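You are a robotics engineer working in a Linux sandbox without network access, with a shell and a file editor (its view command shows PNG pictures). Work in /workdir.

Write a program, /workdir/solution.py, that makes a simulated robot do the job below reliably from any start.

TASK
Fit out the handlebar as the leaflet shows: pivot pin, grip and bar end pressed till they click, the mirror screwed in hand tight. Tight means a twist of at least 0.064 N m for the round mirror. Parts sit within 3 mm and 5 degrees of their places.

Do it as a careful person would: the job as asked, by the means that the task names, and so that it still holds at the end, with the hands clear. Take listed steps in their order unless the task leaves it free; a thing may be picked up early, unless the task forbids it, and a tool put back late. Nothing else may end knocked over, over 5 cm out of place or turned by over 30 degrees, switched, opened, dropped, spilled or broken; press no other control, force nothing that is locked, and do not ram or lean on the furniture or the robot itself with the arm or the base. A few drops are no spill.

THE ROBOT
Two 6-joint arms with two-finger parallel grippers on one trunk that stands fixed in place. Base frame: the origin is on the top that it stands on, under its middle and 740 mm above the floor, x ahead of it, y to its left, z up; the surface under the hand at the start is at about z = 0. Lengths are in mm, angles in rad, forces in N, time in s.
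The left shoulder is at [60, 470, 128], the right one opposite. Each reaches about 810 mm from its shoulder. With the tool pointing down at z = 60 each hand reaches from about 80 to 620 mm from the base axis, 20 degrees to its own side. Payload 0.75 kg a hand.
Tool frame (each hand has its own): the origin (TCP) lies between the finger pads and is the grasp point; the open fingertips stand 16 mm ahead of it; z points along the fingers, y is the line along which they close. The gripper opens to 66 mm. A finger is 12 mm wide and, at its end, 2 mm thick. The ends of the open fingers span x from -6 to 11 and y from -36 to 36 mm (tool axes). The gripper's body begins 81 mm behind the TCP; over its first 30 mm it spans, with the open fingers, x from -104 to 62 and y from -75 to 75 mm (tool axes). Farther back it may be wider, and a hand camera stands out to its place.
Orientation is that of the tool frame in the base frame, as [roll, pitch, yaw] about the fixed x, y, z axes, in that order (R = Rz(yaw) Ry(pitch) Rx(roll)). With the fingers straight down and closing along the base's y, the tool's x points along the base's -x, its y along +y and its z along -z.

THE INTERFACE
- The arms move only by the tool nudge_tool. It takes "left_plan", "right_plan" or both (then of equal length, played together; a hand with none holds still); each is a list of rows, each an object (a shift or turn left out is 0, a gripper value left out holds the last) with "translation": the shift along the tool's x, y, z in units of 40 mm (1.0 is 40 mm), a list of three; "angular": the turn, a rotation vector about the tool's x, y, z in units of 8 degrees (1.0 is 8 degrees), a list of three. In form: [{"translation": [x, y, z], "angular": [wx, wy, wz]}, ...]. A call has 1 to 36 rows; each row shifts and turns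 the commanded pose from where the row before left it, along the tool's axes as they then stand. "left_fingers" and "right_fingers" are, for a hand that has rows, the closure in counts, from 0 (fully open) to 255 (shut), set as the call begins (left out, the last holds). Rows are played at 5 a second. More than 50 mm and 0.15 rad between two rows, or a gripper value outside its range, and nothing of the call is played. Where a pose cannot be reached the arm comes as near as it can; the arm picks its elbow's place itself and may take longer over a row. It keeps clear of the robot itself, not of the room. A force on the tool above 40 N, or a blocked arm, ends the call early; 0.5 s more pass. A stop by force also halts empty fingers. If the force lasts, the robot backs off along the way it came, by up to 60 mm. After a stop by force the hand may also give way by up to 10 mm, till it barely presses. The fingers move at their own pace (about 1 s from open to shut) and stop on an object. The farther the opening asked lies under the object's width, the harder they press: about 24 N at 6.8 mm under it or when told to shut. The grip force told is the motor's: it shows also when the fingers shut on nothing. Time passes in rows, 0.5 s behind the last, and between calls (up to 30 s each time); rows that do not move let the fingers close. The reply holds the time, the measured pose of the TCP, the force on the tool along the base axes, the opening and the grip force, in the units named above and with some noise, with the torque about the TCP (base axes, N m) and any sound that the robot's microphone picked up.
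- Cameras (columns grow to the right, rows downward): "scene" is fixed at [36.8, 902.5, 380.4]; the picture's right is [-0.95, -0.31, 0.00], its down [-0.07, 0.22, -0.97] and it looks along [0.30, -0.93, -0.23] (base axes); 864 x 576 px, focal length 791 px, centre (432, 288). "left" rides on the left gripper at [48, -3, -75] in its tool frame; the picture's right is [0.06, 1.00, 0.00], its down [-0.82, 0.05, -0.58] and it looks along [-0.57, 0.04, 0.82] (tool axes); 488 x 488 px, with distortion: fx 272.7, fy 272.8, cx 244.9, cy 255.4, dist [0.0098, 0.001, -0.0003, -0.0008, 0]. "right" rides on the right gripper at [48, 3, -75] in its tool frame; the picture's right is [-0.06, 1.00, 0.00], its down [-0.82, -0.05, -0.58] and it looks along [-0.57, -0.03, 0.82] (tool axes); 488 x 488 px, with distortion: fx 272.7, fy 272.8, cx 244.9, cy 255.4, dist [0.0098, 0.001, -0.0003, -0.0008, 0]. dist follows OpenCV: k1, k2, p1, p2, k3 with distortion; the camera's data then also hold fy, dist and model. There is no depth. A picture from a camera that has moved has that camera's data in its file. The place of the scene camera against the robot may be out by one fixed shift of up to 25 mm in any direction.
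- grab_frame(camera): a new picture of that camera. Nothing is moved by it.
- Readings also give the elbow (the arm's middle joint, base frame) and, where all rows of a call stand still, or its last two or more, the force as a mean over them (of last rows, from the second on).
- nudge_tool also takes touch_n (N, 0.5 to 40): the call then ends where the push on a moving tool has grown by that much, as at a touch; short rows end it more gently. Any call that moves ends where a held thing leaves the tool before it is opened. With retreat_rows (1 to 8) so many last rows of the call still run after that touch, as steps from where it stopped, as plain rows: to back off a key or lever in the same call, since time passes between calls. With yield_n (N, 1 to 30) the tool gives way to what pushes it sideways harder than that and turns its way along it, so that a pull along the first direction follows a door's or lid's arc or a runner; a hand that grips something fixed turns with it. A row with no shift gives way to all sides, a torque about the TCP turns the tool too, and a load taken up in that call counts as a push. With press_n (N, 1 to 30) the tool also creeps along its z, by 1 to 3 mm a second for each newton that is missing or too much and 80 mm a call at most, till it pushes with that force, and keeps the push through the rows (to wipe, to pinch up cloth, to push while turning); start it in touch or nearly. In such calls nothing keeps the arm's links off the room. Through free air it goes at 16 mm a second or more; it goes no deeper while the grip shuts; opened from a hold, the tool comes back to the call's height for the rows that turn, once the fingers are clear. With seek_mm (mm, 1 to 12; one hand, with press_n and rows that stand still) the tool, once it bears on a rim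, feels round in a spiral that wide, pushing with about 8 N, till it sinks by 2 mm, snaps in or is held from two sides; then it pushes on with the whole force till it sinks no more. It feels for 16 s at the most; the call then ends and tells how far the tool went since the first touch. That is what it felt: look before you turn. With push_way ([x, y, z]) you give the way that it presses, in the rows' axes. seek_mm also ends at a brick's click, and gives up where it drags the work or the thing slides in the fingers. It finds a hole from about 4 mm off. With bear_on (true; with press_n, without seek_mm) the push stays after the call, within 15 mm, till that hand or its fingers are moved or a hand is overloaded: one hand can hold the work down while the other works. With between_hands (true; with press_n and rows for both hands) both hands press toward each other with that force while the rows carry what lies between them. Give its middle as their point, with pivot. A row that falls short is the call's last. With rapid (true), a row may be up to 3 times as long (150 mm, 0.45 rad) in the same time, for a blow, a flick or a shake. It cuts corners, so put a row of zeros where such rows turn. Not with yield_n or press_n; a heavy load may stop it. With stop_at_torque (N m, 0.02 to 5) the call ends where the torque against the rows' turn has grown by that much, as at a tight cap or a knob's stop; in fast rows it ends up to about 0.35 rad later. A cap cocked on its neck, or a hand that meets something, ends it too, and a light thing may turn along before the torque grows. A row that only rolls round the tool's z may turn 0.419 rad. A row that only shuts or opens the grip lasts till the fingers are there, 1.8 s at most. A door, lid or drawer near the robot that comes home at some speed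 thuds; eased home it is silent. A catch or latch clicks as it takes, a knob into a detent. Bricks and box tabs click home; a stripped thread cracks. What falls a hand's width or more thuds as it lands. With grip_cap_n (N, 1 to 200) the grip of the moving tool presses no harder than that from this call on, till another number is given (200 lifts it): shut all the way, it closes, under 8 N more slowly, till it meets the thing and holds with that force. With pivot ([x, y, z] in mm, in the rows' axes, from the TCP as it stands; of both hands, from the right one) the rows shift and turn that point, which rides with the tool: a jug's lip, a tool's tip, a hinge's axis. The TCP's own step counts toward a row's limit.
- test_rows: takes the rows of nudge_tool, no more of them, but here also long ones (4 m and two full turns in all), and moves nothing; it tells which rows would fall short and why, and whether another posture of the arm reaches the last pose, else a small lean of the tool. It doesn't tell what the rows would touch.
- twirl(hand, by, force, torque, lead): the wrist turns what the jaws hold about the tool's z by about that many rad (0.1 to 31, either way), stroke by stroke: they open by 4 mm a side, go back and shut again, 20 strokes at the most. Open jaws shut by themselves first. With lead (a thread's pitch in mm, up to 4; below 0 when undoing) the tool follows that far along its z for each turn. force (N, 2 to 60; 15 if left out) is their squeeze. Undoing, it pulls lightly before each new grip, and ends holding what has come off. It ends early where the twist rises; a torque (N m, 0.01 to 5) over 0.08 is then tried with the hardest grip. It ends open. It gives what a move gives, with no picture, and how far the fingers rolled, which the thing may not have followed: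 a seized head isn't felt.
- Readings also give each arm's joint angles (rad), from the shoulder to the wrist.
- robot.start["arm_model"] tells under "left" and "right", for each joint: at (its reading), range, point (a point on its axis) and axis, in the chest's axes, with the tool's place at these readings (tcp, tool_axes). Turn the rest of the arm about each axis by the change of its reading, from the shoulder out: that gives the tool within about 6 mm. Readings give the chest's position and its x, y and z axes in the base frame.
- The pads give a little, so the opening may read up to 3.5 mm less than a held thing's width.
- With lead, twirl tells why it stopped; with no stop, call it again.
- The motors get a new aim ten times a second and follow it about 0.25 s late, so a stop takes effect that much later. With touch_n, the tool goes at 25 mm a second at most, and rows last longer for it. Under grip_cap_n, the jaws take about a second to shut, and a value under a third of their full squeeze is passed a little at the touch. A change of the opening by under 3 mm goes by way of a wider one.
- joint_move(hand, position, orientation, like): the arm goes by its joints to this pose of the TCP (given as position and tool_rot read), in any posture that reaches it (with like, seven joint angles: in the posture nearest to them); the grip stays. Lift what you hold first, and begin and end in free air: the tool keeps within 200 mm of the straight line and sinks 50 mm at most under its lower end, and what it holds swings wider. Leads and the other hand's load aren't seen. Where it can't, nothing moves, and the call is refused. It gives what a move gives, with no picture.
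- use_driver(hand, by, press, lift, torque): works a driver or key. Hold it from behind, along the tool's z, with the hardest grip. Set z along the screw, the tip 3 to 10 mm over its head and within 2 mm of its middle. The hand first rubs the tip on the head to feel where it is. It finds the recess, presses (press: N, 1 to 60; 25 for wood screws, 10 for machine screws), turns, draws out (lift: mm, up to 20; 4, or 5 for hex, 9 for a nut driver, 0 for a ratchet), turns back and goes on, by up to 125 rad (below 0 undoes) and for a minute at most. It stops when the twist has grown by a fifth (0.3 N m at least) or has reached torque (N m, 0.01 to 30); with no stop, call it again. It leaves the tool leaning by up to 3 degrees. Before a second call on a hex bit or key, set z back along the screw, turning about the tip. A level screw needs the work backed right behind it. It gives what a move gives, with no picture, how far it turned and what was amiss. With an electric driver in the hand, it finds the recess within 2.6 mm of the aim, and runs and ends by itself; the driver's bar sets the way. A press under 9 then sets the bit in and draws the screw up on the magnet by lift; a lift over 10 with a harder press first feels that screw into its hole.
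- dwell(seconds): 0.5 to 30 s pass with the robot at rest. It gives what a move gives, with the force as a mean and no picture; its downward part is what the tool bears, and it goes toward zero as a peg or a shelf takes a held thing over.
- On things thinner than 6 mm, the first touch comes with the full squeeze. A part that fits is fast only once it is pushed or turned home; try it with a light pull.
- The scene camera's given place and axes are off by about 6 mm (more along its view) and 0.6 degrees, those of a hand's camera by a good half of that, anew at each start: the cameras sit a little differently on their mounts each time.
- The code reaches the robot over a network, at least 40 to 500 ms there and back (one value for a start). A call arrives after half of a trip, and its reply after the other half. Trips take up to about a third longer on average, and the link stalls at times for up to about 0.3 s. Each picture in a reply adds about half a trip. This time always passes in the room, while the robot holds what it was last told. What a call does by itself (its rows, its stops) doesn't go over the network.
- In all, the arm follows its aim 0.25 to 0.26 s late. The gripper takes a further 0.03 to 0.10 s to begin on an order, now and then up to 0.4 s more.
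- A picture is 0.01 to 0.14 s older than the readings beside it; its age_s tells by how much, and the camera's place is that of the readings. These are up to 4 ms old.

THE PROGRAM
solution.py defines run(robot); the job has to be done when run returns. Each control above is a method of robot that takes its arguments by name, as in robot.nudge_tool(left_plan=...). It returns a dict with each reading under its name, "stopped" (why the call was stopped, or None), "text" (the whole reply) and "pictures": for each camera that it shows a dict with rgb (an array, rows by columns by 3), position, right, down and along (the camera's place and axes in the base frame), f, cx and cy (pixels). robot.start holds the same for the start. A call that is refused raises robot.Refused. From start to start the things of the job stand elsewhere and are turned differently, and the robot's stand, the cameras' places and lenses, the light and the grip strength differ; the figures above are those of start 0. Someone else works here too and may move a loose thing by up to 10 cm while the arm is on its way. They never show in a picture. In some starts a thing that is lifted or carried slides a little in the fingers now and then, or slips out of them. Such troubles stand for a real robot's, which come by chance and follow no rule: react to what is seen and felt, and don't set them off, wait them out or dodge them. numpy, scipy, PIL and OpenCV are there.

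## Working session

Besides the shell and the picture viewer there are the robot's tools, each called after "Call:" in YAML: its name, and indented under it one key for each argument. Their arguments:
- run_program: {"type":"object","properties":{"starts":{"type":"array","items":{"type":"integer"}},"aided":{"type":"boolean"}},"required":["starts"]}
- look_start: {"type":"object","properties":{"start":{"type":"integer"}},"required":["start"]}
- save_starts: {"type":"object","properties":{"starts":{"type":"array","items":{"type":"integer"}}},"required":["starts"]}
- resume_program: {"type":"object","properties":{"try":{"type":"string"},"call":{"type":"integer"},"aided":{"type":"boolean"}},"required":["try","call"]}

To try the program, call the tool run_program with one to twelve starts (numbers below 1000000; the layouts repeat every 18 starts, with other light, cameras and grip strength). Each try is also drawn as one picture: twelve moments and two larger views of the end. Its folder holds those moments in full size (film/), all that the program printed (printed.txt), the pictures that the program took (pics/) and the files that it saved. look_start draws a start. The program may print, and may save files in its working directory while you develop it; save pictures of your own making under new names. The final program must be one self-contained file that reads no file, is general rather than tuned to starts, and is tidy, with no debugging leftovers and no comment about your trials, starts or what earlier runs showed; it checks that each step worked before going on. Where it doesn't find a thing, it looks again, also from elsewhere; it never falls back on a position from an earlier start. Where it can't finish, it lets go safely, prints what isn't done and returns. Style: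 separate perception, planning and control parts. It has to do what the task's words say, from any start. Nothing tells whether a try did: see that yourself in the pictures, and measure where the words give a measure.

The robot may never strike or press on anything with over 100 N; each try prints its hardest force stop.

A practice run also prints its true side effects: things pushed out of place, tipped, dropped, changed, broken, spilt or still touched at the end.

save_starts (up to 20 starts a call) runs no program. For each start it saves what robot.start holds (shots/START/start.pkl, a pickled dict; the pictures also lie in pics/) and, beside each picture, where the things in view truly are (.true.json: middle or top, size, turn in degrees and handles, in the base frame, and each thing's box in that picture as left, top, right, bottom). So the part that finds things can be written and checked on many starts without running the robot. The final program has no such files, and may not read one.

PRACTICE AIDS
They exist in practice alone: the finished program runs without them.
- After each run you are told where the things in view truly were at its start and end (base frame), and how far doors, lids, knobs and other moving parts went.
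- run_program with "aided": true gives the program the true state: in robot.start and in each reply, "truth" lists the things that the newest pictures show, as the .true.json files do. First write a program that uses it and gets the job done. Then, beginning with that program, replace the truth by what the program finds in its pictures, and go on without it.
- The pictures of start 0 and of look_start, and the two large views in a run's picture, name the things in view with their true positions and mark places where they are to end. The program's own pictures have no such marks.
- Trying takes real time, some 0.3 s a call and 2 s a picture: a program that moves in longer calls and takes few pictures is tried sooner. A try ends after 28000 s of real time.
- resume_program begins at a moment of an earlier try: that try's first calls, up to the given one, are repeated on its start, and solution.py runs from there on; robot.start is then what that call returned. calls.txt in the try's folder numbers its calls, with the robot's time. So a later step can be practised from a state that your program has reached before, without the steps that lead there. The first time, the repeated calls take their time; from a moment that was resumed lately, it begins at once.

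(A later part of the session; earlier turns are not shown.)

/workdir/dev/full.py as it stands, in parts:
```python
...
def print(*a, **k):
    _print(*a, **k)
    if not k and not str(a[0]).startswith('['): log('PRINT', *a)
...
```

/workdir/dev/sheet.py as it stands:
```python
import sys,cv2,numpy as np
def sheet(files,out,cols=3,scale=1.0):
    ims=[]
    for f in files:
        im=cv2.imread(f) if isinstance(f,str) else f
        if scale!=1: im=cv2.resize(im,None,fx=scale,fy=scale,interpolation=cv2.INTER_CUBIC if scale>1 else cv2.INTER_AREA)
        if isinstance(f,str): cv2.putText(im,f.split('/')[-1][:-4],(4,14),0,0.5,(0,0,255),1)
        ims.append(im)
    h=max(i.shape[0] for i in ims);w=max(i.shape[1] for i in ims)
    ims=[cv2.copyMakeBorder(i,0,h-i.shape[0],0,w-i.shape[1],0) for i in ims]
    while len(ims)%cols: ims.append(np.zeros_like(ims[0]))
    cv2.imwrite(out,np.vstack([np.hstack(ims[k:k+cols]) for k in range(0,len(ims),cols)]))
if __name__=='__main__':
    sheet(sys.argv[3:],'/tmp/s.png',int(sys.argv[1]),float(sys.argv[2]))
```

View /workdir/runs/030_start108/film.png

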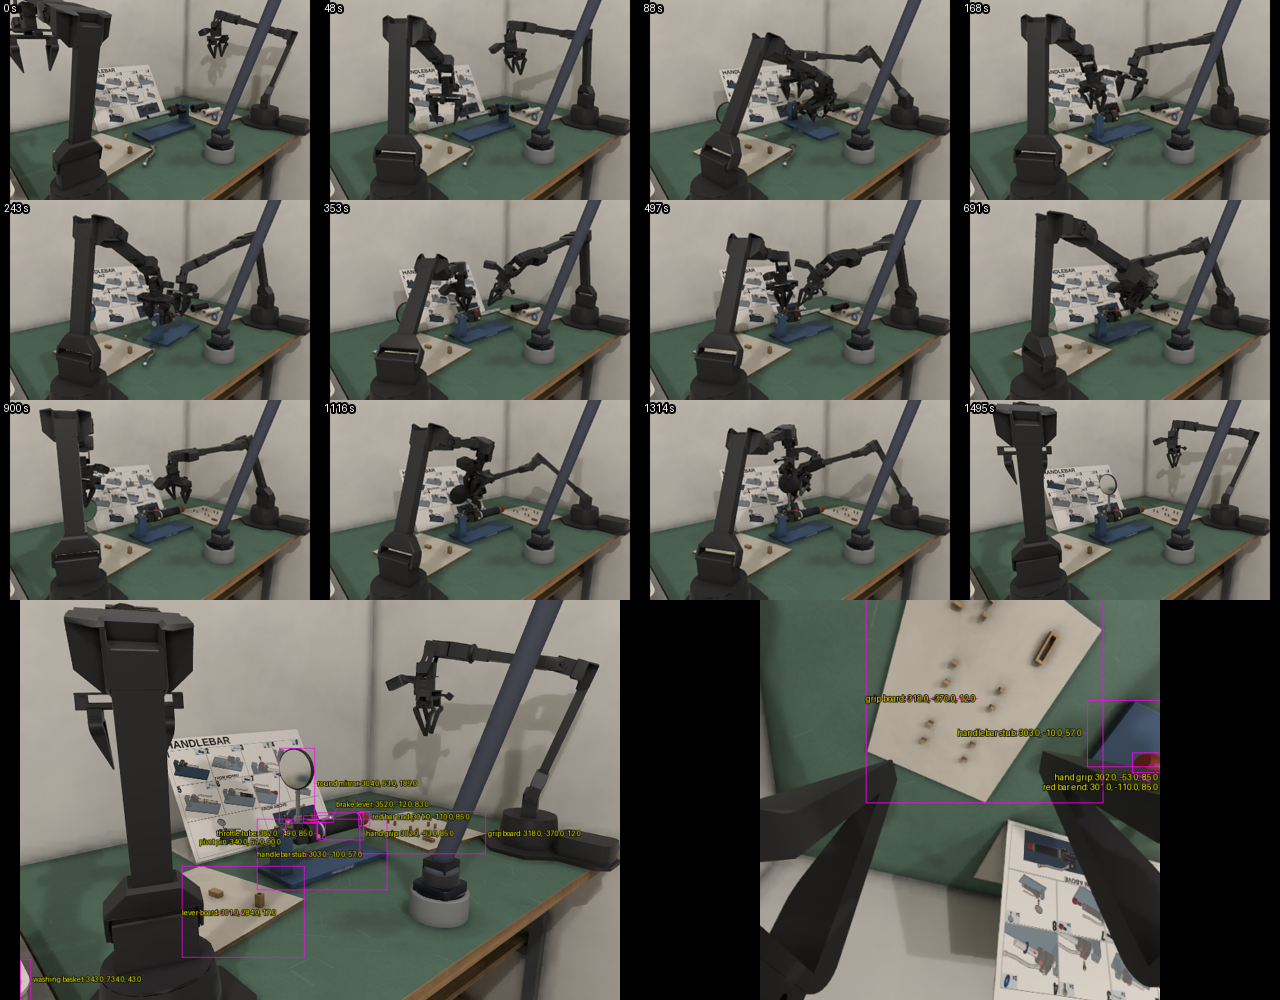

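```bash
cd /workdir; cat > dev/endcheck.py <<'EOF'
"""Reads 'truly, at the end' lines from stdin, prints each part's miss in the stub's frame."""
import sys,re,numpy as np
GOOD={'brake lever':(0.5,49.5,83),'pivot pin':(-72,36,90),'blue thrust ring':(-23.5,0,85),'throttle tube':(38.5,0,85),'hand grip':(43,0,85),'red bar end':(100,0,85),'round mirror':(-74,0,185)}
for line in sys.stdin:
    if '|' not in line: continue
    tag,line=line.split('|',1)
    T={m[0].strip():(np.array(eval(m[1])),float(m[2])) for m in re.findall(r'([a-z ]+) middle (\[[^\]]*\]), turned (-?[\d.]+)',line)}
    p,y=T['handlebar stub']; c,s=np.cos(np.radians(y)),np.sin(np.radians(y)); out=[]
    for k,g in GOOD.items():
        if k not in T: out.append(k.split()[-1]+' -'); continue
        d=T[k][0]-[p[0],p[1],0]; r=np.array([c*d[0]+s*d[1],-s*d[0]+c*d[1],d[2]])
        out.append('%s %.1f'%(k.split()[-1],np.linalg.norm(r-g))+(' (%+d deg)'%((T[k][1]-y+180)%360-180) if k in('brake lever','round mirror') else ''))
    print(tag,'; '.join(out))
EOF
python dev/endcheck.py <<'EOF'
100|handlebar stub middle [269.0, -11.0, 57.0], turned -92.0 degrees; brake lever middle [318.0, -14.0, 83.0], turned -93.0 degrees; blue thrust ring middle [269.0, 12.0, 85.0], turned -2.0 degrees; throttle tube middle [267.0, -49.0, 85.0], turned 176.0 degrees; pivot pin middle [307.0, 60.0, 90.0], turned -141.0 degrees; hand grip middle [267.0, -54.0, 85.0], turned 174.0 degrees; red bar end middle [265.0, -111.0, 85.0], turned 1.0 degrees; round mirror middle [270.0, 63.0, 185.0], turned 95.0
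101|handlebar stub middle [246.0, -5.0, 57.0], turned -86.0 degrees; brake lever middle [295.0, -2.0, 82.0], turned -87.0 degrees; pivot pin middle [277.0, 70.0, 91.0], turned -99.0 degrees; hand grip middle [249.0, -48.0, 85.0], turned 175.0 degrees; red bar end middle [253.0, -105.0, 85.0], turned 55.0 degrees; round mirror middle [240.0, 70.0, 185.0], turned 70.0
102|handlebar stub middle [266.0, -9.0, 57.0], turned -94.0 degrees; brake lever middle [315.0, -13.0, 83.0], turned -96.0 degrees; blue thrust ring middle [268.0, 15.0, 85.0], turned -4.0 degrees; throttle tube middle [263.0, -47.0, 85.0], turned -4.0 degrees; pivot pin middle [308.0, 60.0, 90.0], turned -128.0 degrees; hand grip middle [263.0, -52.0, 85.0], turned 175.0 degrees; red bar end middle [258.0, -109.0, 85.0], turned -3.0 degrees; round mirror middle [271.0, 65.0, 185.0], turned 96.0
103|handlebar stub middle [254.0, -14.0, 57.0], turned -85.0 degrees; brake lever middle [303.0, -11.0, 83.0], turned -86.0 degrees; blue thrust ring middle [252.0, 9.0, 85.0], turned -175.0 degrees; throttle tube middle [257.0, -53.0, 85.0], turned -175.0 degrees; pivot pin middle [284.0, 60.0, 90.0], turned 33.0 degrees; hand grip middle [258.0, -57.0, 85.0], turned -176.0 degrees; red bar end middle [262.0, -114.0, 85.0], turned 5.0 degrees; round mirror middle [247.0, 59.0, 185.0], turned 92.0
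104|handlebar stub middle [256.0, -9.0, 57.0], turned -89.0 degrees; brake lever middle [306.0, -9.0, 83.0], turned -90.0 degrees; blue thrust ring middle [256.0, 15.0, 85.0], turned 1.0 degrees; throttle tube middle [257.0, -47.0, 85.0], turned 1.0 degrees; pivot pin middle [291.0, 64.0, 90.0], turned 89.0 degrees; hand grip middle [257.0, -52.0, 85.0], turned -179.0 degrees; red bar end middle [258.0, -109.0, 85.0], turned 1.0 degrees; round mirror middle [254.0, 65.0, 185.0], turned 93.0
105|handlebar stub middle [252.0, -18.0, 57.0], turned -87.0 degrees; brake lever middle [301.0, -16.0, 83.0], turned -88.0 degrees; blue thrust ring middle [251.0, 5.0, 85.0], turned 3.0 degrees; throttle tube middle [254.0, -57.0, 85.0], turned 3.0 degrees; pivot pin middle [284.0, 56.0, 90.0], turned 156.0 degrees; hand grip middle [254.0, -61.0, 85.0], turned 8.0 degrees; red bar end middle [256.0, -118.0, 85.0], turned 163.0 degrees; round mirror middle [247.0, 56.0, 185.0], turned 91.0
106|handlebar stub middle [239.0, 12.0, 57.0], turned -81.0 degrees; brake lever middle [288.0, 20.0, 83.0], turned -81.0 degrees; blue thrust ring middle [235.0, 36.0, 85.0], turned -171.0 degrees; throttle tube middle [245.0, -26.0, 85.0], turned -172.0 degrees; pivot pin middle [263.0, 89.0, 90.0], turned 76.0 degrees; hand grip middle [246.0, -30.0, 85.0], turned -173.0 degrees; red bar end middle [254.0, -86.0, 85.0], turned 12.0 degrees; round mirror middle [226.0, 85.0, 185.0], turned 93.0
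107|handlebar stub middle [253.0, -9.0, 57.0], turned -85.0 degrees; brake lever middle [303.0, -6.0, 82.0], turned -86.0 degrees; blue thrust ring middle [251.0, 14.0, 85.0], turned -175.0 degrees; throttle tube middle [256.0, -48.0, 85.0], turned 5.0 degrees; pivot pin middle [283.0, 65.0, 90.0], turned -56.0 degrees; hand grip middle [257.0, -52.0, 85.0], turned 5.0 degrees; red bar end middle [261.0, -109.0, 85.0], turned 4.0 degrees; round mirror middle [246.0, 64.0, 185.0], turned 91.0
108|handlebar stub middle [303.0, -10.0, 57.0], turned -91.0 degrees; brake lever middle [352.0, -12.0, 83.0], turned -92.0 degrees; blue thrust ring middle [303.0, 13.0, 85.0], turned -1.0 degrees; throttle tube middle [302.0, -49.0, 85.0], turned 0.0 degrees; pivot pin middle [340.0, 61.0, 90.0], turned 90.0 degrees; hand grip middle [302.0, -53.0, 85.0], turned 11.0 degrees; red bar end middle [301.0, -110.0, 85.0], turned 1.0 degrees; round mirror middle [304.0, 63.0, 185.0], turned -166.0
109|handlebar stub middle [256.0, -5.0, 57.0], turned -99.0 degrees; brake lever middle [304.0, -13.0, 83.0], turned -100.0 degrees; blue thrust ring middle [259.0, 18.0, 85.0], turned 171.0 degrees; throttle tube middle [250.0, -43.0, 85.0], turned -8.0 degrees; pivot pin middle [302.0, 61.0, 90.0], turned 50.0 degrees; hand grip middle [249.0, -47.0, 85.0], turned -4.0 degrees; red bar end middle [241.0, -104.0, 85.0], turned -7.0 degrees; round mirror middle [266.0, 68.0, 185.0], turned 93.0
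110|handlebar stub middle [233.0, -15.0, 57.0], turned -99.0 degrees; brake lever middle [281.0, -24.0, 83.0], turned -100.0 degrees; blue thrust ring middle [236.0, 8.0, 85.0], turned 171.0 degrees; throttle tube middle [226.0, -53.0, 85.0], turned 160.0 degrees; pivot pin middle [280.0, 50.0, 90.0], turned -38.0 degrees; hand grip middle [226.0, -58.0, 85.0], turned 23.0 degrees; red bar end middle [216.0, -114.0, 85.0], turned 16.0 degrees; round mirror middle [244.0, 58.0, 185.0], turned 93.0
111|handlebar stub middle [256.0, -20.0, 57.0], turned -89.0 degrees; brake lever middle [306.0, -20.0, 83.0], turned -89.0 degrees; blue thrust ring middle [256.0, 3.0, 85.0], turned -179.0 degrees; throttle tube middle [257.0, -59.0, 85.0], turned -180.0 degrees; pivot pin middle [291.0, 52.0, 90.0], turned -57.0 degrees; hand grip middle [257.0, -63.0, 85.0], turned 175.0 degrees; red bar end middle [258.0, -120.0, 85.0], turned 171.0 degrees; round mirror middle [254.0, 54.0, 185.0], turned 89.0
EOF
cat dev/full.py dev/hooks.py
```

```text
100 lever 0.9 (-1 deg); pin 0.6; ring 1.0; tube 0.8; grip 0.5; end 0.5; mirror 1.6 (-173 deg)
101 lever 1.1 (-1 deg); pin 1.2; ring -; tube -; grip 0.1; end 0.2; mirror 1.4 (+156 deg)
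102 lever 0.3 (-2 deg); pin 1.1; ring 0.7; tube 0.5; grip 0.1; end 1.1; mirror 0.2 (-170 deg)
103 lever 0.9 (-1 deg); pin 1.0; ring 0.4; tube 0.7; grip 0.3; end 0.8; mirror 0.9 (+177 deg)
104 lever 0.6 (-1 deg); pin 0.5; ring 0.6; tube 0.6; grip 0.2; end 0.3; mirror 0.7 (-178 deg)
105 lever 0.5 (-1 deg); pin 0.3; ring 0.5; tube 0.6; grip 0.3; end 1.2; mirror 1.1 (+178 deg)
106 lever 0.8 (+0 deg); pin 0.4; ring 0.9; tube 0.0; grip 0.5; end 1.0; mirror 1.4 (+174 deg)
107 lever 1.4 (-1 deg); pin 1.0; ring 0.4; tube 0.7; grip 0.3; end 0.8; mirror 0.9 (+176 deg)
108 lever 0.8 (-1 deg); pin 0.4; ring 0.6; tube 0.6; grip 0.2; end 0.3; mirror 1.0 (-75 deg)
109 lever 0.8 (-1 deg); pin 1.0; ring 0.7; tube 0.0; grip 0.5; end 0.7; mirror 1.6 (-168 deg)
110 lever 1.1 (-1 deg); pin 0.5; ring 0.7; tube 1.0; grip 0.6; end 1.4; mirror 0.6 (-168 deg)
111 lever 0.6 (+0 deg); pin 0.7; ring 0.6; tube 0.6; grip 0.2; end 0.3; mirror 0.7 (+178 deg)
# full run with logging
import traceback
def _wrap(cls, name, after=None):
    f = getattr(cls, name)
    def g(self, *a, **k):
        short = [x.name if isinstance(x, Kind) else x for x in a if isinstance(x, (Kind, str, int, float))]
        log('>', name, *short); t = _time.process_time()
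        r = f(self, *a, **k)
        if after: after(self, r, *a, **k)
        return r
    setattr(cls, name, g)
def _st(note): return lambda self, r, side, kind, *a, **k: state(self, side, kind, note + ' %s' % (np.round(a[:2], 1) if note == 'adv' else ''))
for _n in ('survey', 'overview', 'check_stub', 'find', 'confirm', 'locate', 'study', 'park'): _wrap(Looking if _n != 'park' else Moving, _n)
for _n in ('hover', 'take', 'pick_up', 'pass_on', 'hand_over', 'let_go', 'lay_down', 'arrange_stub', 'slide_stub', 'draw_back'): _wrap(Handling, _n)
for _n in ('present', 'post_observer', 'line_up', 'enter', 'drive', 'tap_ring', 'regrip_mirror', 'screw_in'): _wrap(Fitting, _n)
_wrap(Job, 'recover'); _wrap(Job, 'put_in', lambda self, r, kind: state(self, WORKERS[kind], kind, 'put in')); _wrap(Fitting, 'nestle_lever', lambda self, r, side: state(self, side, LEVER, 'nestled'))
_adv, _watch, _wig, _turn = Fitting.advance, Fitting.watch, Fitting.wiggle, Fitting.turn_mirror
def _my_adv(self, side, kind, distance, force=0.0, *a, **k):
    r = _adv(self, side, kind, distance, force, *a, **k); state(self, side, kind, 'adv to %.1f f %.0f' % (distance, force)); return r
def _my_watch(self, side, kind, *a): r = _watch(self, side, kind, *a); state(self, side, kind, 'watched %s' % r); return r
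def _my_wig(self, side, kind, *a): log('wiggle', kind.name); _wig(self, side, kind, *a); state(self, side, kind, 'wiggled')
def _my_turn(self, side, *a, **k):
    r = _turn(self, side, *a, **k); state(self, side, MIRROR, 'turned %s %s tz %s' % (np.round(a, 2), r, self.hands[side].arm.torque)); return r
Fitting.advance, Fitting.watch, Fitting.wiggle, Fitting.turn_mirror = _my_adv, _my_watch, _my_wig, _my_turn
_sight = sightings
def sightings(world, view, side, kind):
    r = _sight(world, view, side, kind); log('  sightings', getattr(view, 'tag', ''), kind.name, ['%.2f %s r%d' % (s.merit, s.spot[:2, 3].round(), RESTS[kind].index(s.rest) if s.rest in RESTS[kind] else 9) for s in r[:3]]); return r
_attempt = Job.attempt
def _my_attempt(self, name, step):
    if name in _DONE or _ONLY and name.startswith(('fit', 'check')) and not any(name == 'fit the ' + k.name for k in _ONLY): return True
    ok = _attempt(self, name, step); _DONE.append(name) if ok else 0; self._done = list(_DONE)
    kind = next((k for k in PARTS if name.endswith(k.name)), None)
    log('STEP', name, ok, 'sim %d s cpu %d s' % (self.rig.reply['time_s'], _time.process_time()))
    if kind and _TRUTH: true_state(self, kind)
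    checkpoint(self, '%d' % len(_DONE))
    if _STOP and name.endswith(_STOP): raise SystemExit
    return ok
Job.attempt = _my_attempt
_ONLY = None; _DONE = []; _STOP = None; _RESUME = None
_print = print
def print(*a, **k):
    _print(*a, **k)
    if not k and not str(a[0]).startswith('['): log('PRINT', *a)
def run(robot):
    robot = _Robot(robot)
    job = restore(robot, *_RESUME) if _RESUME else Job(robot)
    _DONE[:] = getattr(job, '_done', [])
    try: job.carry_out()
    except SystemExit: pass
    except Exception: say(traceback.format_exc()[-1500:])
# ---------------- development hooks (never part of the final program) ----------------
import os, pickle, time as _time, io
np.set_printoptions(suppress=True, linewidth=200, precision=2)
_LOG = open('log.txt', 'w'); _N = [0]; _T0 = _time.time(); _TRUTH = {}
def log(*a):
    print('[%d %ds]' % (_N[0], _time.time() - _T0), *a, file=_LOG, flush=True)
def say(*a):
    print('[%d]' % _N[0], *a); log(*a)
_USUAL = tuple(a + b for a in ('left_', 'right_') for b in ('position', 'tool_rot', 'wrist_force', 'torque', 'gripper_width', 'finger_force', 'joint angles', 'elbow', 'mean force')) + ('time_s', 'chest', 'left joints allow', 'right joints allow', 'head pan', 'hardest press', 'stops so far')
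class _Robot:
    def __init__(s, robot): s._r = robot; s.start = robot.start; s.Refused = robot.Refused; _note(robot.start)
    def __getattr__(s, name):
        def f(**kw):
            r = getattr(s._r, name)(**kw); _N[0] += 1; _note(r)
            extra = [l for l in r['text'].splitlines() if not l.startswith(_USUAL) and l.strip()] if name != 'grab_frame' else []
            keys = {k: v for k, v in r.items() if not k.startswith(_USUAL) and k not in ('text', 'pictures', 'truth') and v is not None}
            if extra: log('REPLY', name, str(extra)[:200])
            if name != 'grab_frame': log('   call', name, 'L', r['left_position'], r['left_wrist_force'], r['left_gripper_width'], 'R', r['right_position'], r['right_wrist_force'], r['right_gripper_width'], 't', r['time_s'])
            return r
        return f
def _note(r):
    for t in r.get('truth') or []: _TRUTH[t['name']] = t
_NAMES = {'handlebar stub': STUB, 'lever board': LEVER_BOARD, 'grip board': GRIP_BOARD}
def put_truth(w):
    T = _TRUTH
    for n, k in _NAMES.items():
        if n in T: w.put(k, flat_pose(*T[n]['centre'][:2], T[n]['yaw'] * DEG), flat_spread(1, .5))
    for k, (b, p) in HOLDERS.items():
        if w[b].known: w.put(k, w[b].pose @ p, spread(1, .7), w[b])
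    if 'pivot pin' in T: w.put(PIN, shift(*T['pivot pin']['centre']), spread([2, 2, .7], .2))
    if 'brake lever' in T:
        t = T['brake lever']; w.put(LEVER, flat_pose(*t['centre'][:2], t['yaw'] * DEG, t['centre'][2]) @ shift(-73, -14, 0), spread([3, 3, 2], [2 + t['tilt'] * .7, 1.5 + t['tilt'] * .3, 1.5]))
    if 'handlebar leaflet' in T:
        t = T['handlebar leaflet']; w.put(LEAFLET, flat_pose(*t['centre'][:2], (t['yaw'] + 90) * DEG) @ shift(-96.5), flat_spread(3, 1))
def truth_of(*words):
    return [(t['name'], t['centre'], t.get('yaw'), t.get('tilt')) for n, t in _TRUTH.items() if any(w in n for w in words)]
os.makedirs('ov', exist_ok=True)
_view, _observe = World.view, World.observe
def _my_view(self, side, picture):
    v = _view(self, side, picture); v.tag = '%03d_%s' % (_N[0], side[0]); v.picture = picture
    v.overlay = cv2.resize((255 * (np.clip(v.rgb[..., ::-1], 0, 255) / 255) ** .75).astype('uint8'), None, fx=2, fy=2, interpolation=cv2.INTER_CUBIC); v.k = 0
    cv2.imwrite('ov/%s.jpg' % v.tag, v.overlay); _dump(v, self, side)
    return v
def _dump(v, w, side):
    pickle.dump(dict(side=side, picture={k: x for k, x in v.picture.items() if k != 'rgb'}, balance=w.arms[side].balance, mount=w.arms[side].mount,
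                     arms={s: (a.pose, a.width, a.reading) for s, a in w.arms.items()}, bodies={k.name: b.pose for k, b in w.bodies.items() if b.known}), open('ov/%s.pkl' % v.tag, 'wb'))
def _my_observe(self, view, side, kind, *a, **kw):
    rel = lambda: inverse(self.arms[side].pose) @ self[kind].pose
    before = rel(); fit = _observe(self, view, side, kind, *a, **kw)
    if fit.count:
        d = step_between(before, rel()); (kind in PARTS or kind is STUB or not fit.taken or np.abs(d[:3]).max() > 4) and log('  see', view.tag, kind.name, 'OK' if fit.taken else 'NO', 'sup %.2f n %d like %.2f' % (fit.support, fit.count, likeness(kind.shape, view, fit.pose)), 'S' * int(fit.searched), 'moved', d[:3].round(1), (d[3:] / DEG).round(1))
        self.aim(view, side, kind); e = outline(kind.shape, self[kind].pose, view, 3.0)
        colour = [(0, 255, 255), (255, 0, 255), (0, 255, 0), (0, 128, 255), (255, 255, 0)][view.k % 5] if fit.taken else (0, 0, 255); view.k += 1
        for u in (view.pixels(place(self[kind].pose, e.points)) + .5) * 2 - .5: cv2.circle(view.overlay, tuple(np.round(u * 16).astype(int)), 12, colour, -1, cv2.LINE_AA, 4)
        cv2.imwrite('ov/%s.jpg' % view.tag, view.overlay); _dump(view, self, side)
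    return fit
World.view, World.observe = _my_view, _my_observe
class _P(pickle.Pickler):
    def persistent_id(s, o):
        if isinstance(o, Kind): return ('kind', o.name)
        if isinstance(o, _Robot): return ('robot', 0)
        if isinstance(o, type) and globals().get(o.__name__) is o: return ('class', o.__name__)
def checkpoint(job, name):
    with open('ck_%s.pkl' % name, 'wb') as f: _P(f).dump((_N[0], job, {k: v for k, v in _TRUTH.items()}))
    log('checkpoint', name)
def restore(robot, run, name):
    class U(pickle.Unpickler):
        def persistent_load(s, p):
            if p[0] == 'kind': return next(k for k in globals().values() if isinstance(k, Kind) and k.name == p[1])
            return robot if p[0] == 'robot' else globals()[p[1]]
    _N[0], job, T = U(open('/workdir/runs/%s/ck_%s.pkl' % (run, name), 'rb')).load(); _TRUTH.update(T)
    for a in job.world.arms.values():
        was = a.reading; a.take(robot.start); log('restore diff', step_between(was, a.reading))
    return job
_settle = Hand.settle
def _my_settle(self, goal, point=None, *a, **kw):
    n = _N[0]; e0 = step_between(goal, self.pose); ok = _settle(self, goal, point, *a, **kw); e = step_between(goal, self.pose)
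    log('  settle', self.side, ok, _N[0] - n, 'from', e0[:3].round(1), (e0[3:] / DEG).round(1), 'to', e[:3].round(1), (e[3:] / DEG).round(1), 'trim', (self.trim * 1e3).round(1)); return ok
Hand.settle = _my_settle

_DATA = []
_play = Rig.play
def _my_play(self, aims, **o):
    try: _play(self, aims, **o)
    finally:
        for h in aims:
            if h.command_known: _DATA.append((h.side, h.command, h.arm.reading, h.arm.force, h.arm.torque))
        pickle.dump(_DATA, open('joints.pkl', 'wb'))
Rig.play = _my_play
def state(job, side, kind, note=''):
    d, a = job.offset(kind); rel = inverse(job.seat(kind)) @ job.world[kind].pose
    ang = rotation_vector(turn_between(kind.axis, rel[:3, :3] @ kind.axis)) if kind is not LEVER else rotation_vector(rel)
    arm = job.hands[side].arm
    log(note, kind.name, 'd %.1f' % d, 'aside', a.round(1), 'ang', (ang / DEG).round(1), 'F', (job.seat(kind)[:3, :3].T @ arm.force).round(0), 'w', arm.width)
def true_state(job, kind):
    n = [k for k in _TRUTH if kind.name in k]
    s = _TRUTH['handlebar stub']; S = flat_pose(*s['centre'][:2], s['yaw'] * DEG)
    for k in n: t = _TRUTH[k]; log('  TRUE', k, place(inverse(S), t['centre']).round(1), 'yaw', round(t['yaw'] - s['yaw'], 1), 'tilt', t.get('tilt'), 'stub', s['centre'], s['yaw'])
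```

```bash
cd /workdir; ls; ls runs | sed 's/_start.*//' | sort -u | tr '\n' ' '; ls runs/001* runs/002* runs/003* 2>/dev/null | head -60; ls /tmp/*.png | head -50
```

```text
build.sh
dev
pics
runs
shots
solution.py
src
start0
002 003 004 005 006 007 008 009 010 011 012 013 014 015 016 017 018 019 020 021 022 023 024 025 026 027 028 029 030 runs/002_start0:
calls.txt
film
film.png
log.pkl
pics
printed.txt
solution.py

runs/003_start0:
calls.txt
film
film.png
log.pkl
pics
printed.txt
solution.py
/tmp/a.png
/tmp/b.png
/tmp/c.png
/tmp/f_0_0.png
/tmp/f_0_1.png
/tmp/f_1_0.png
/tmp/f_3_0.png
/tmp/f_3_1.png
/tmp/f_3_2.png
/tmp/f_3_3.png
/tmp/f_3_4.png
/tmp/f_3_5.png
/tmp/f_4_0.png
/tmp/f_4_1.png
/tmp/f_4_2.png
/tmp/f_6_0.png
/tmp/f_6_1.png
/tmp/g0.png
/tmp/g1.png
/tmp/g2.png
/tmp/l_40_0.png
/tmp/l_40_015_l.png
/tmp/l_40_1.png
/tmp/l_40_2.png
/tmp/l_40_204_l.png
/tmp/l_40_231_l.png
/tmp/l_41_0.png
/tmp/l_41_028_l.png
/tmp/l_41_046_l.png
/tmp/l_41_052_l.png
/tmp/l_41_1.png
/tmp/l_41_2.png
/tmp/l_t2_024_l.png
/tmp/l_t4_0.png
/tmp/l_t4_1.png
/tmp/l_t4_2.png
/tmp/l_t5_018_l.png
/tmp/s.png
/tmp/s1.png
```

```bash
cd /workdir; ls runs/002_start0/pics | head -40; ls runs/003_start0/pics | head -40; ls pics | head; python dev/sheet.py 6 0.5 runs/002_start0/pics/*.png
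```

```text
000_left.json
000_left.png
000_right.json
000_right.png
000_scene.json
000_scene.png
004_right.json
004_right.png
007_right.json
007_right.png
009_right.json
009_right.png
011_right.json
011_right.png
014_right.json
014_right.png
016_right.json
016_right.png
018_right.json
018_right.png
020_right.json
020_right.png
000_left.json
000_left.png
000_right.json
000_right.png
000_scene.json
000_scene.png
011_left.json
011_left.png
013_left.json
013_left.png
015_left.json
015_left.png
019_left.json
019_left.png
021_left.json
021_left.png
```

View /tmp/s.png

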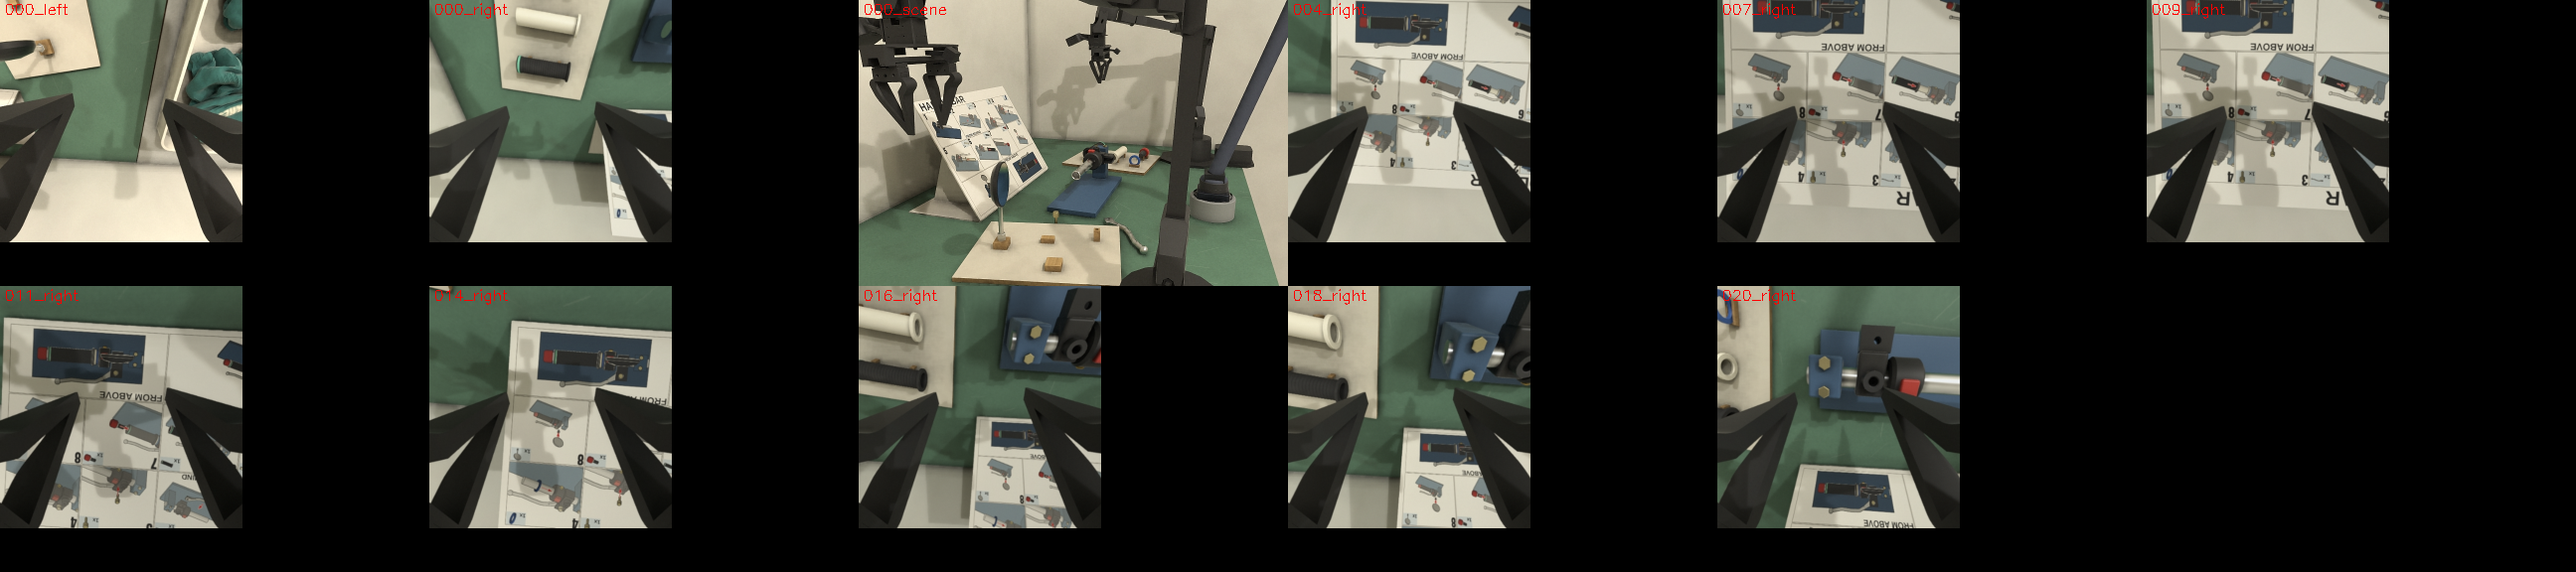

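```bash
cd /workdir; python - <<'EOF'
import cv2,numpy as np
a=cv2.imread('runs/002_start0/pics/014_right.png')[40:330,150:488]; b=cv2.imread('runs/002_start0/pics/011_right.png')[40:330,20:358]
im=np.hstack([cv2.resize(cv2.rotate(x,cv2.ROTATE_180),None,fx=2.6,fy=2.6,interpolation=cv2.INTER_CUBIC) for x in (a,b)])
cv2.imwrite('/tmp/s.png',(255*(im/255.)**.75).astype('uint8'))
EOF
```

```text
(no output)
```

View /tmp/s.png

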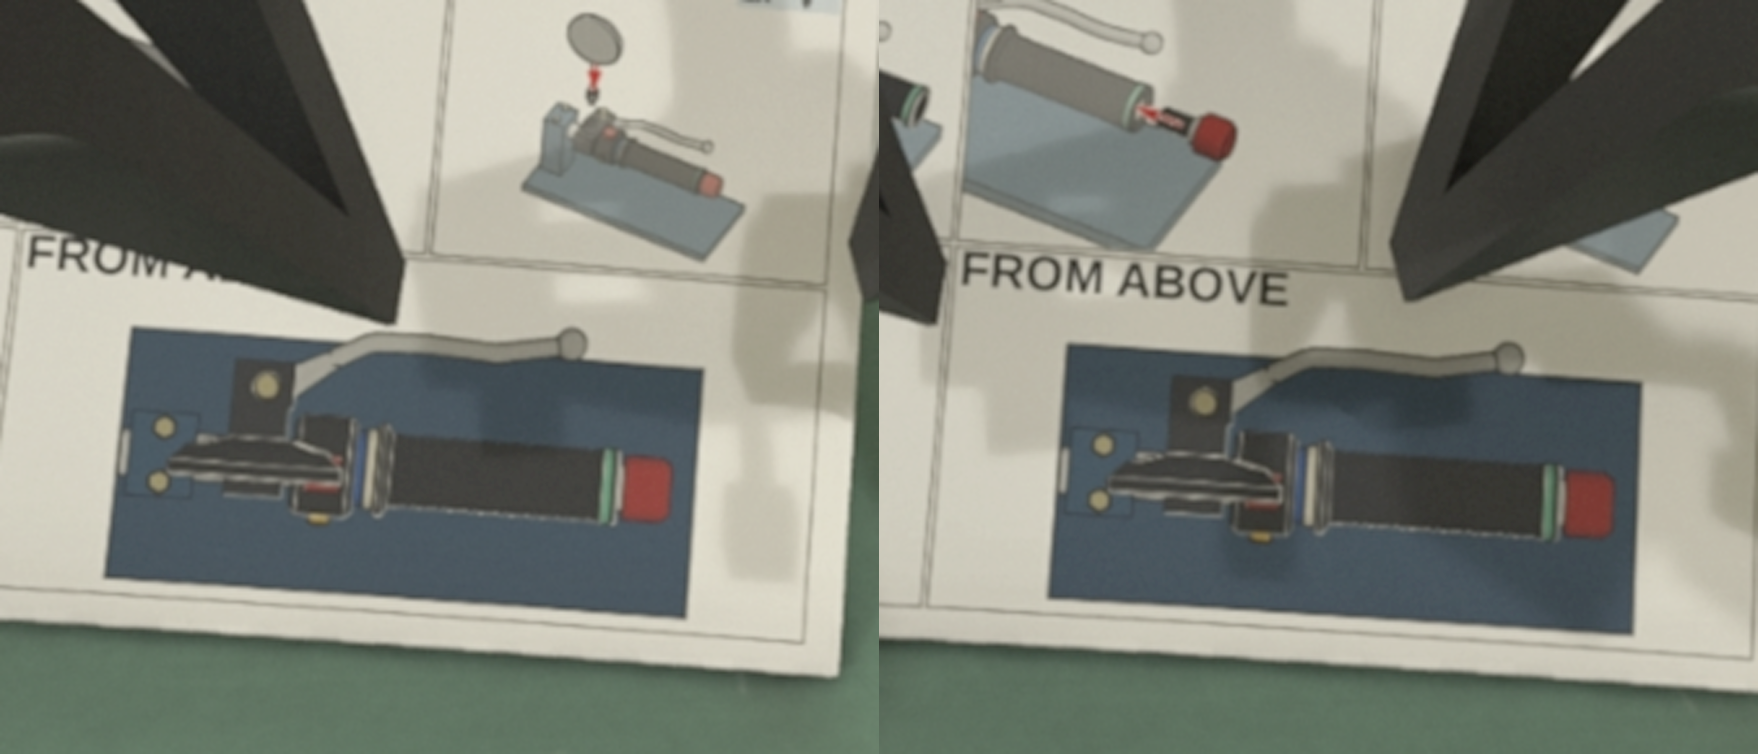

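```bash
cd /workdir; sed -n '/^def mirror_shape/,/^$/p' src/b_shapes.py; python - <<'EOF'
import json
d=json.load(open('shots/0/pics/000_scene.true.json'))
print(json.dumps(d)[:2500])
EOF
grep -v "call " runs/027_start37/log.txt | grep -i "mirror" | grep -v "  see\|sightings" | cut -c1-220 | tail -42
```

```text
def mirror_shape():
    """The origin is the tip of the thread; the glass looks along -y."""
    head = (0, 0, MIRROR_HEAD)
    nut = [(8.1 * np.sin(angle), 8.1 * np.cos(angle)) for angle in np.arange(6) * np.pi / 3]
    return [lathe(1, [(-8.4, 41.8), (-0.9, 41.7), (5.9, 32.6), (9.4, 19), (11, 0)], "black", at=head, sides=48),
            hole(1, -8.4, -1, 39.3, at=head, sides=48),
            rod(2, 24, 82, 4.5, "steel", trust=0.7),
            prism(nut, (10, 24), "steel", trust=0.5),
            rod(2, 0, 10, 4, "steel", trust=0.5)]

{"time_s": 0.0, "things": [{"name": "handlebar stub", "centre": [308.0, -34.0, 57.0], "size": [280.0, 120.0, 113.0], "yaw": 89.0, "tilt": 0, "foot_top_z": [0.0, 113.0], "box": [379, 290, 530, 439]}, {"name": "brake lever", "centre": [171.0, 174.0, 6.0], "size": [163.0, 48.0, 16.0], "yaw": 118.0, "tilt": 1, "foot_top_z": [-4.0, 16.0], "box": [493, 438, 583, 513]}, {"name": "blue thrust ring", "centre": [230.0, -299.0, 30.0], "size": [36.0, 36.0, 5.0], "yaw": -61.0, "tilt": 90, "foot_top_z": [12.0, 48.0], "box": [544, 312, 567, 332]}, {"name": "throttle tube", "centre": [297.0, -367.0, 31.0], "size": [38.0, 38.0, 119.0], "yaw": -80.0, "tilt": 90, "foot_top_z": [12.0, 50.0], "box": [504, 294, 541, 329]}, {"name": "pivot pin", "centre": [323.0, 168.0, 17.0], "size": [13.0, 13.0, 33.0], "yaw": 3.0, "tilt": 0, "foot_top_z": [0.0, 33.0], "box": [391, 425, 403, 451]}, {"name": "hand grip", "centre": [381.0, -376.0, 35.0], "size": [44.0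, 44.0, 118.0], "yaw": 91.0, "tilt": 90, "foot_top_z": [13.0, 57.0], "box": [451, 285, 496, 316]}, {"name": "red bar end", "centre": [217.0, -400.0, 29.0], "size": [31.0, 31.0, 56.0], "yaw": 83.0, "tilt": 91, "foot_top_z": [13.0, 45.0], "box": [564, 298, 585, 317]}, {"name": "round mirror", "centre": [384.0, 302.0, 95.0], "size": [84.0, 20.0, 165.0], "yaw": -77.0, "tilt": 0, "foot_top_z": [12.0, 177.0], "box": [264, 325, 303, 486]}, {"name": "grip board", "centre": [317.0, -370.0, 12.0], "size": [220.0, 280.0, 23.0], "yaw": -97.0, "tilt": 0, "foot_top_z": [0.0, 23.0], "box": [409, 303, 607, 354]}, {"name": "lever board", "centre": [300.0, 283.0, 17.0], "size": [220.0, 280.0, 33.0], "yaw": -77.0, "tilt": 0, "foot_top_z": [0.0, 33.0], "box": [187, 446, 529, 576]}, {"name": "teal t-shirt", "centre": [465.0, 742.0, 38.0], "corners": [[527.0, 829.0, 47.0], [333.0, 785.0, 15.0], [382.0, 627.0, 6.0], [592.0, 710.0, 18.0]], "top_z": 98.0, "own_corners": [[337.0, 791.0, 6.0], [407.0, 634.0, 6.0], [484.0, 661.0, 18.0], [428.0, 795.0, 5.0]], "lies_open": 0.13, "neck": [508.0, 660.0, 8.0]}, {"name": "washing basket", "centre": [343.0, 734.0, 43.0], "size": [285.0, 510.0, 85.0], "yaw": -90.0, "tilt": 0, "foot_top_z": [0.0, 85.0]}, {"name": "teal t-shirt", "centre": [213.0, 732.0, 40.0], "corners": [[235.0, 860.0, 23.0], [99.0, 670.0, 71.0], [244.0, 607.0, 20.0], [327.0, 743.0, 19.0]], "top_z": 96.0, "own_corners": [[278.0, 752.0, 6.0], [266.0, 762.0, 6.0], [298.0, 727.0, 5.0], [249.0, 847.0, 44.0]], "lies_open": 0.12, "neck": [165.0, 764.0, 80.0]
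[412 1260s] > put_in mirror
[412 1260s] > pick_up mirror
[412 1260s] > take left mirror
[412 1260s] > hover left mirror
[426 1282s] > enter left mirror
[426 1282s] > present left mirror
[429 1301s] > post_observer left mirror
[433 1316s] watched True mirror d 37.7 aside [-2.6  7.9  0. ] ang [ 3.  -0.9  0. ] F [5. 3. 1.] w 19.7
[433 1316s] > post_observer left mirror
[438 1344s] watched True mirror d 38.5 aside [-4.3  7.8  0. ] ang [ 3.  -0.1  0. ] F [ 1. -0. -3.] w 19.6
[438 1344s] > line_up left mirror
[442 1353s] watched True mirror d 18.4 aside [-1. -0.  0.] ang [-0.1  0.3  0. ] F [7. 4. 2.] w 19.6
[450 1366s] watched True mirror d 13.1 aside [-1. -0.  0.] ang [-0.3  0.   0. ] F [3. 1. 0.] w 19.6
[457 1377s] watched True mirror d 13.4 aside [-0.5  0.3  0. ] ang [-0.4 -0.1  0. ] F [3. 3. 1.] w 19.5
[458 1381s] adv to 5.0 f 2 mirror d 5.5 aside [0.7 0.5 0. ] ang [ 0.1 -0.2  0. ] F [10.  9.  3.] w 19.5
[461 1386s] watched True mirror d 5.5 aside [ 0.  -0.1  0. ] ang [-0.3  0.1  0. ] F [11.  8.  1.] w 19.5
[468 1422s] turned [5.49 3.  ] False tz [-0.23 -0.47  0.08] mirror d 4.2 aside [-0.7  0.1  0. ] ang [-0.2  0.3  0. ] F [-8. -8. -2.] w 19.5
[468 1422s] > regrip_mirror left
[468 1422s] > let_go left mirror
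[480 1461s] turned [3.15 0.  ] False tz [ 0.2   0.03 -0.02] mirror d 3.6 aside [-1.3 -0.1  0. ] ang [-0.1  0.4  0. ] F [-6. -4.  1.] w 19.6
[480 1461s] > regrip_mirror left
[480 1461s] > let_go left mirror
[492 1501s] turned [3.15 0.  ] False tz [-0.24  0.04  0.03] mirror d 3.2 aside [-0.6 -0.4  0. ] ang [-0.1  0.2  0. ] F [-0. -0. -2.] w 19.6
[492 1501s] > regrip_mirror left
[492 1501s] > let_go left mirror
[504 1540s] turned [3.15 0.  ] False tz [-0.14 -0.18  0.02] mirror d 2.1 aside [-0.9  0.1  0. ] ang [-0.2  0.2  0. ] F [-9. -7.  1.] w 19.6
[504 1540s] > regrip_mirror left
[504 1540s] > let_go left mirror
[516 1580s] turned [3.14 0.  ] False tz [-0.05  0.23  0.02] mirror d 1.3 aside [-1.5 -1.4  0. ] ang [-0.3  0.4  0. ] F [5. 4. 0.] w 19.6
[516 1580s] > regrip_mirror left
[516 1580s] > let_go left mirror
[528 1619s] turned [3.15 0.  ] False tz [-0.3   0.1   0.01] mirror d 0.9 aside [-0.8 -0.1  0. ] ang [-0.2  0.1  0. ] F [ -6.  -4. -14.] w 19.6
[528 1619s] > regrip_mirror left
[528 1619s] > let_go left mirror
[547 1672s] turned [3.16 0.  ] False tz [-0.01  0.14 -0.02] mirror d -0.0 aside [-0.3 -0.2  0. ] ang [-0.1  0.3  0. ] F [6. 5. 1.] w 19.6
[547 1672s] > regrip_mirror left
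[547 1672s] > let_go left mirror
[558 1700s] turned [3.14 0.  ] True tz [0.1  0.07 0.48] mirror d -0.1 aside [ 0.9 -0.8  0. ] ang [-0.2  0.   0. ] F [ 8.  3. -0.] w 19.7
[558 1700s] > let_go left mirror
[565 1710s] put in mirror d 0.0 aside [-0.1 -0.1  0. ] ang [-0.2  0.2  0. ] F [-2. -2. -2.] w 65.9
[565 1710s] STEP fit the mirror True sim 1065 s cpu 199 s
[565 1710s]   TRUE round mirror [-74.4  -1.1 185. ] yaw 190.0 tilt 0 stub [259.0, -8.0, 57.0] -97.0
```

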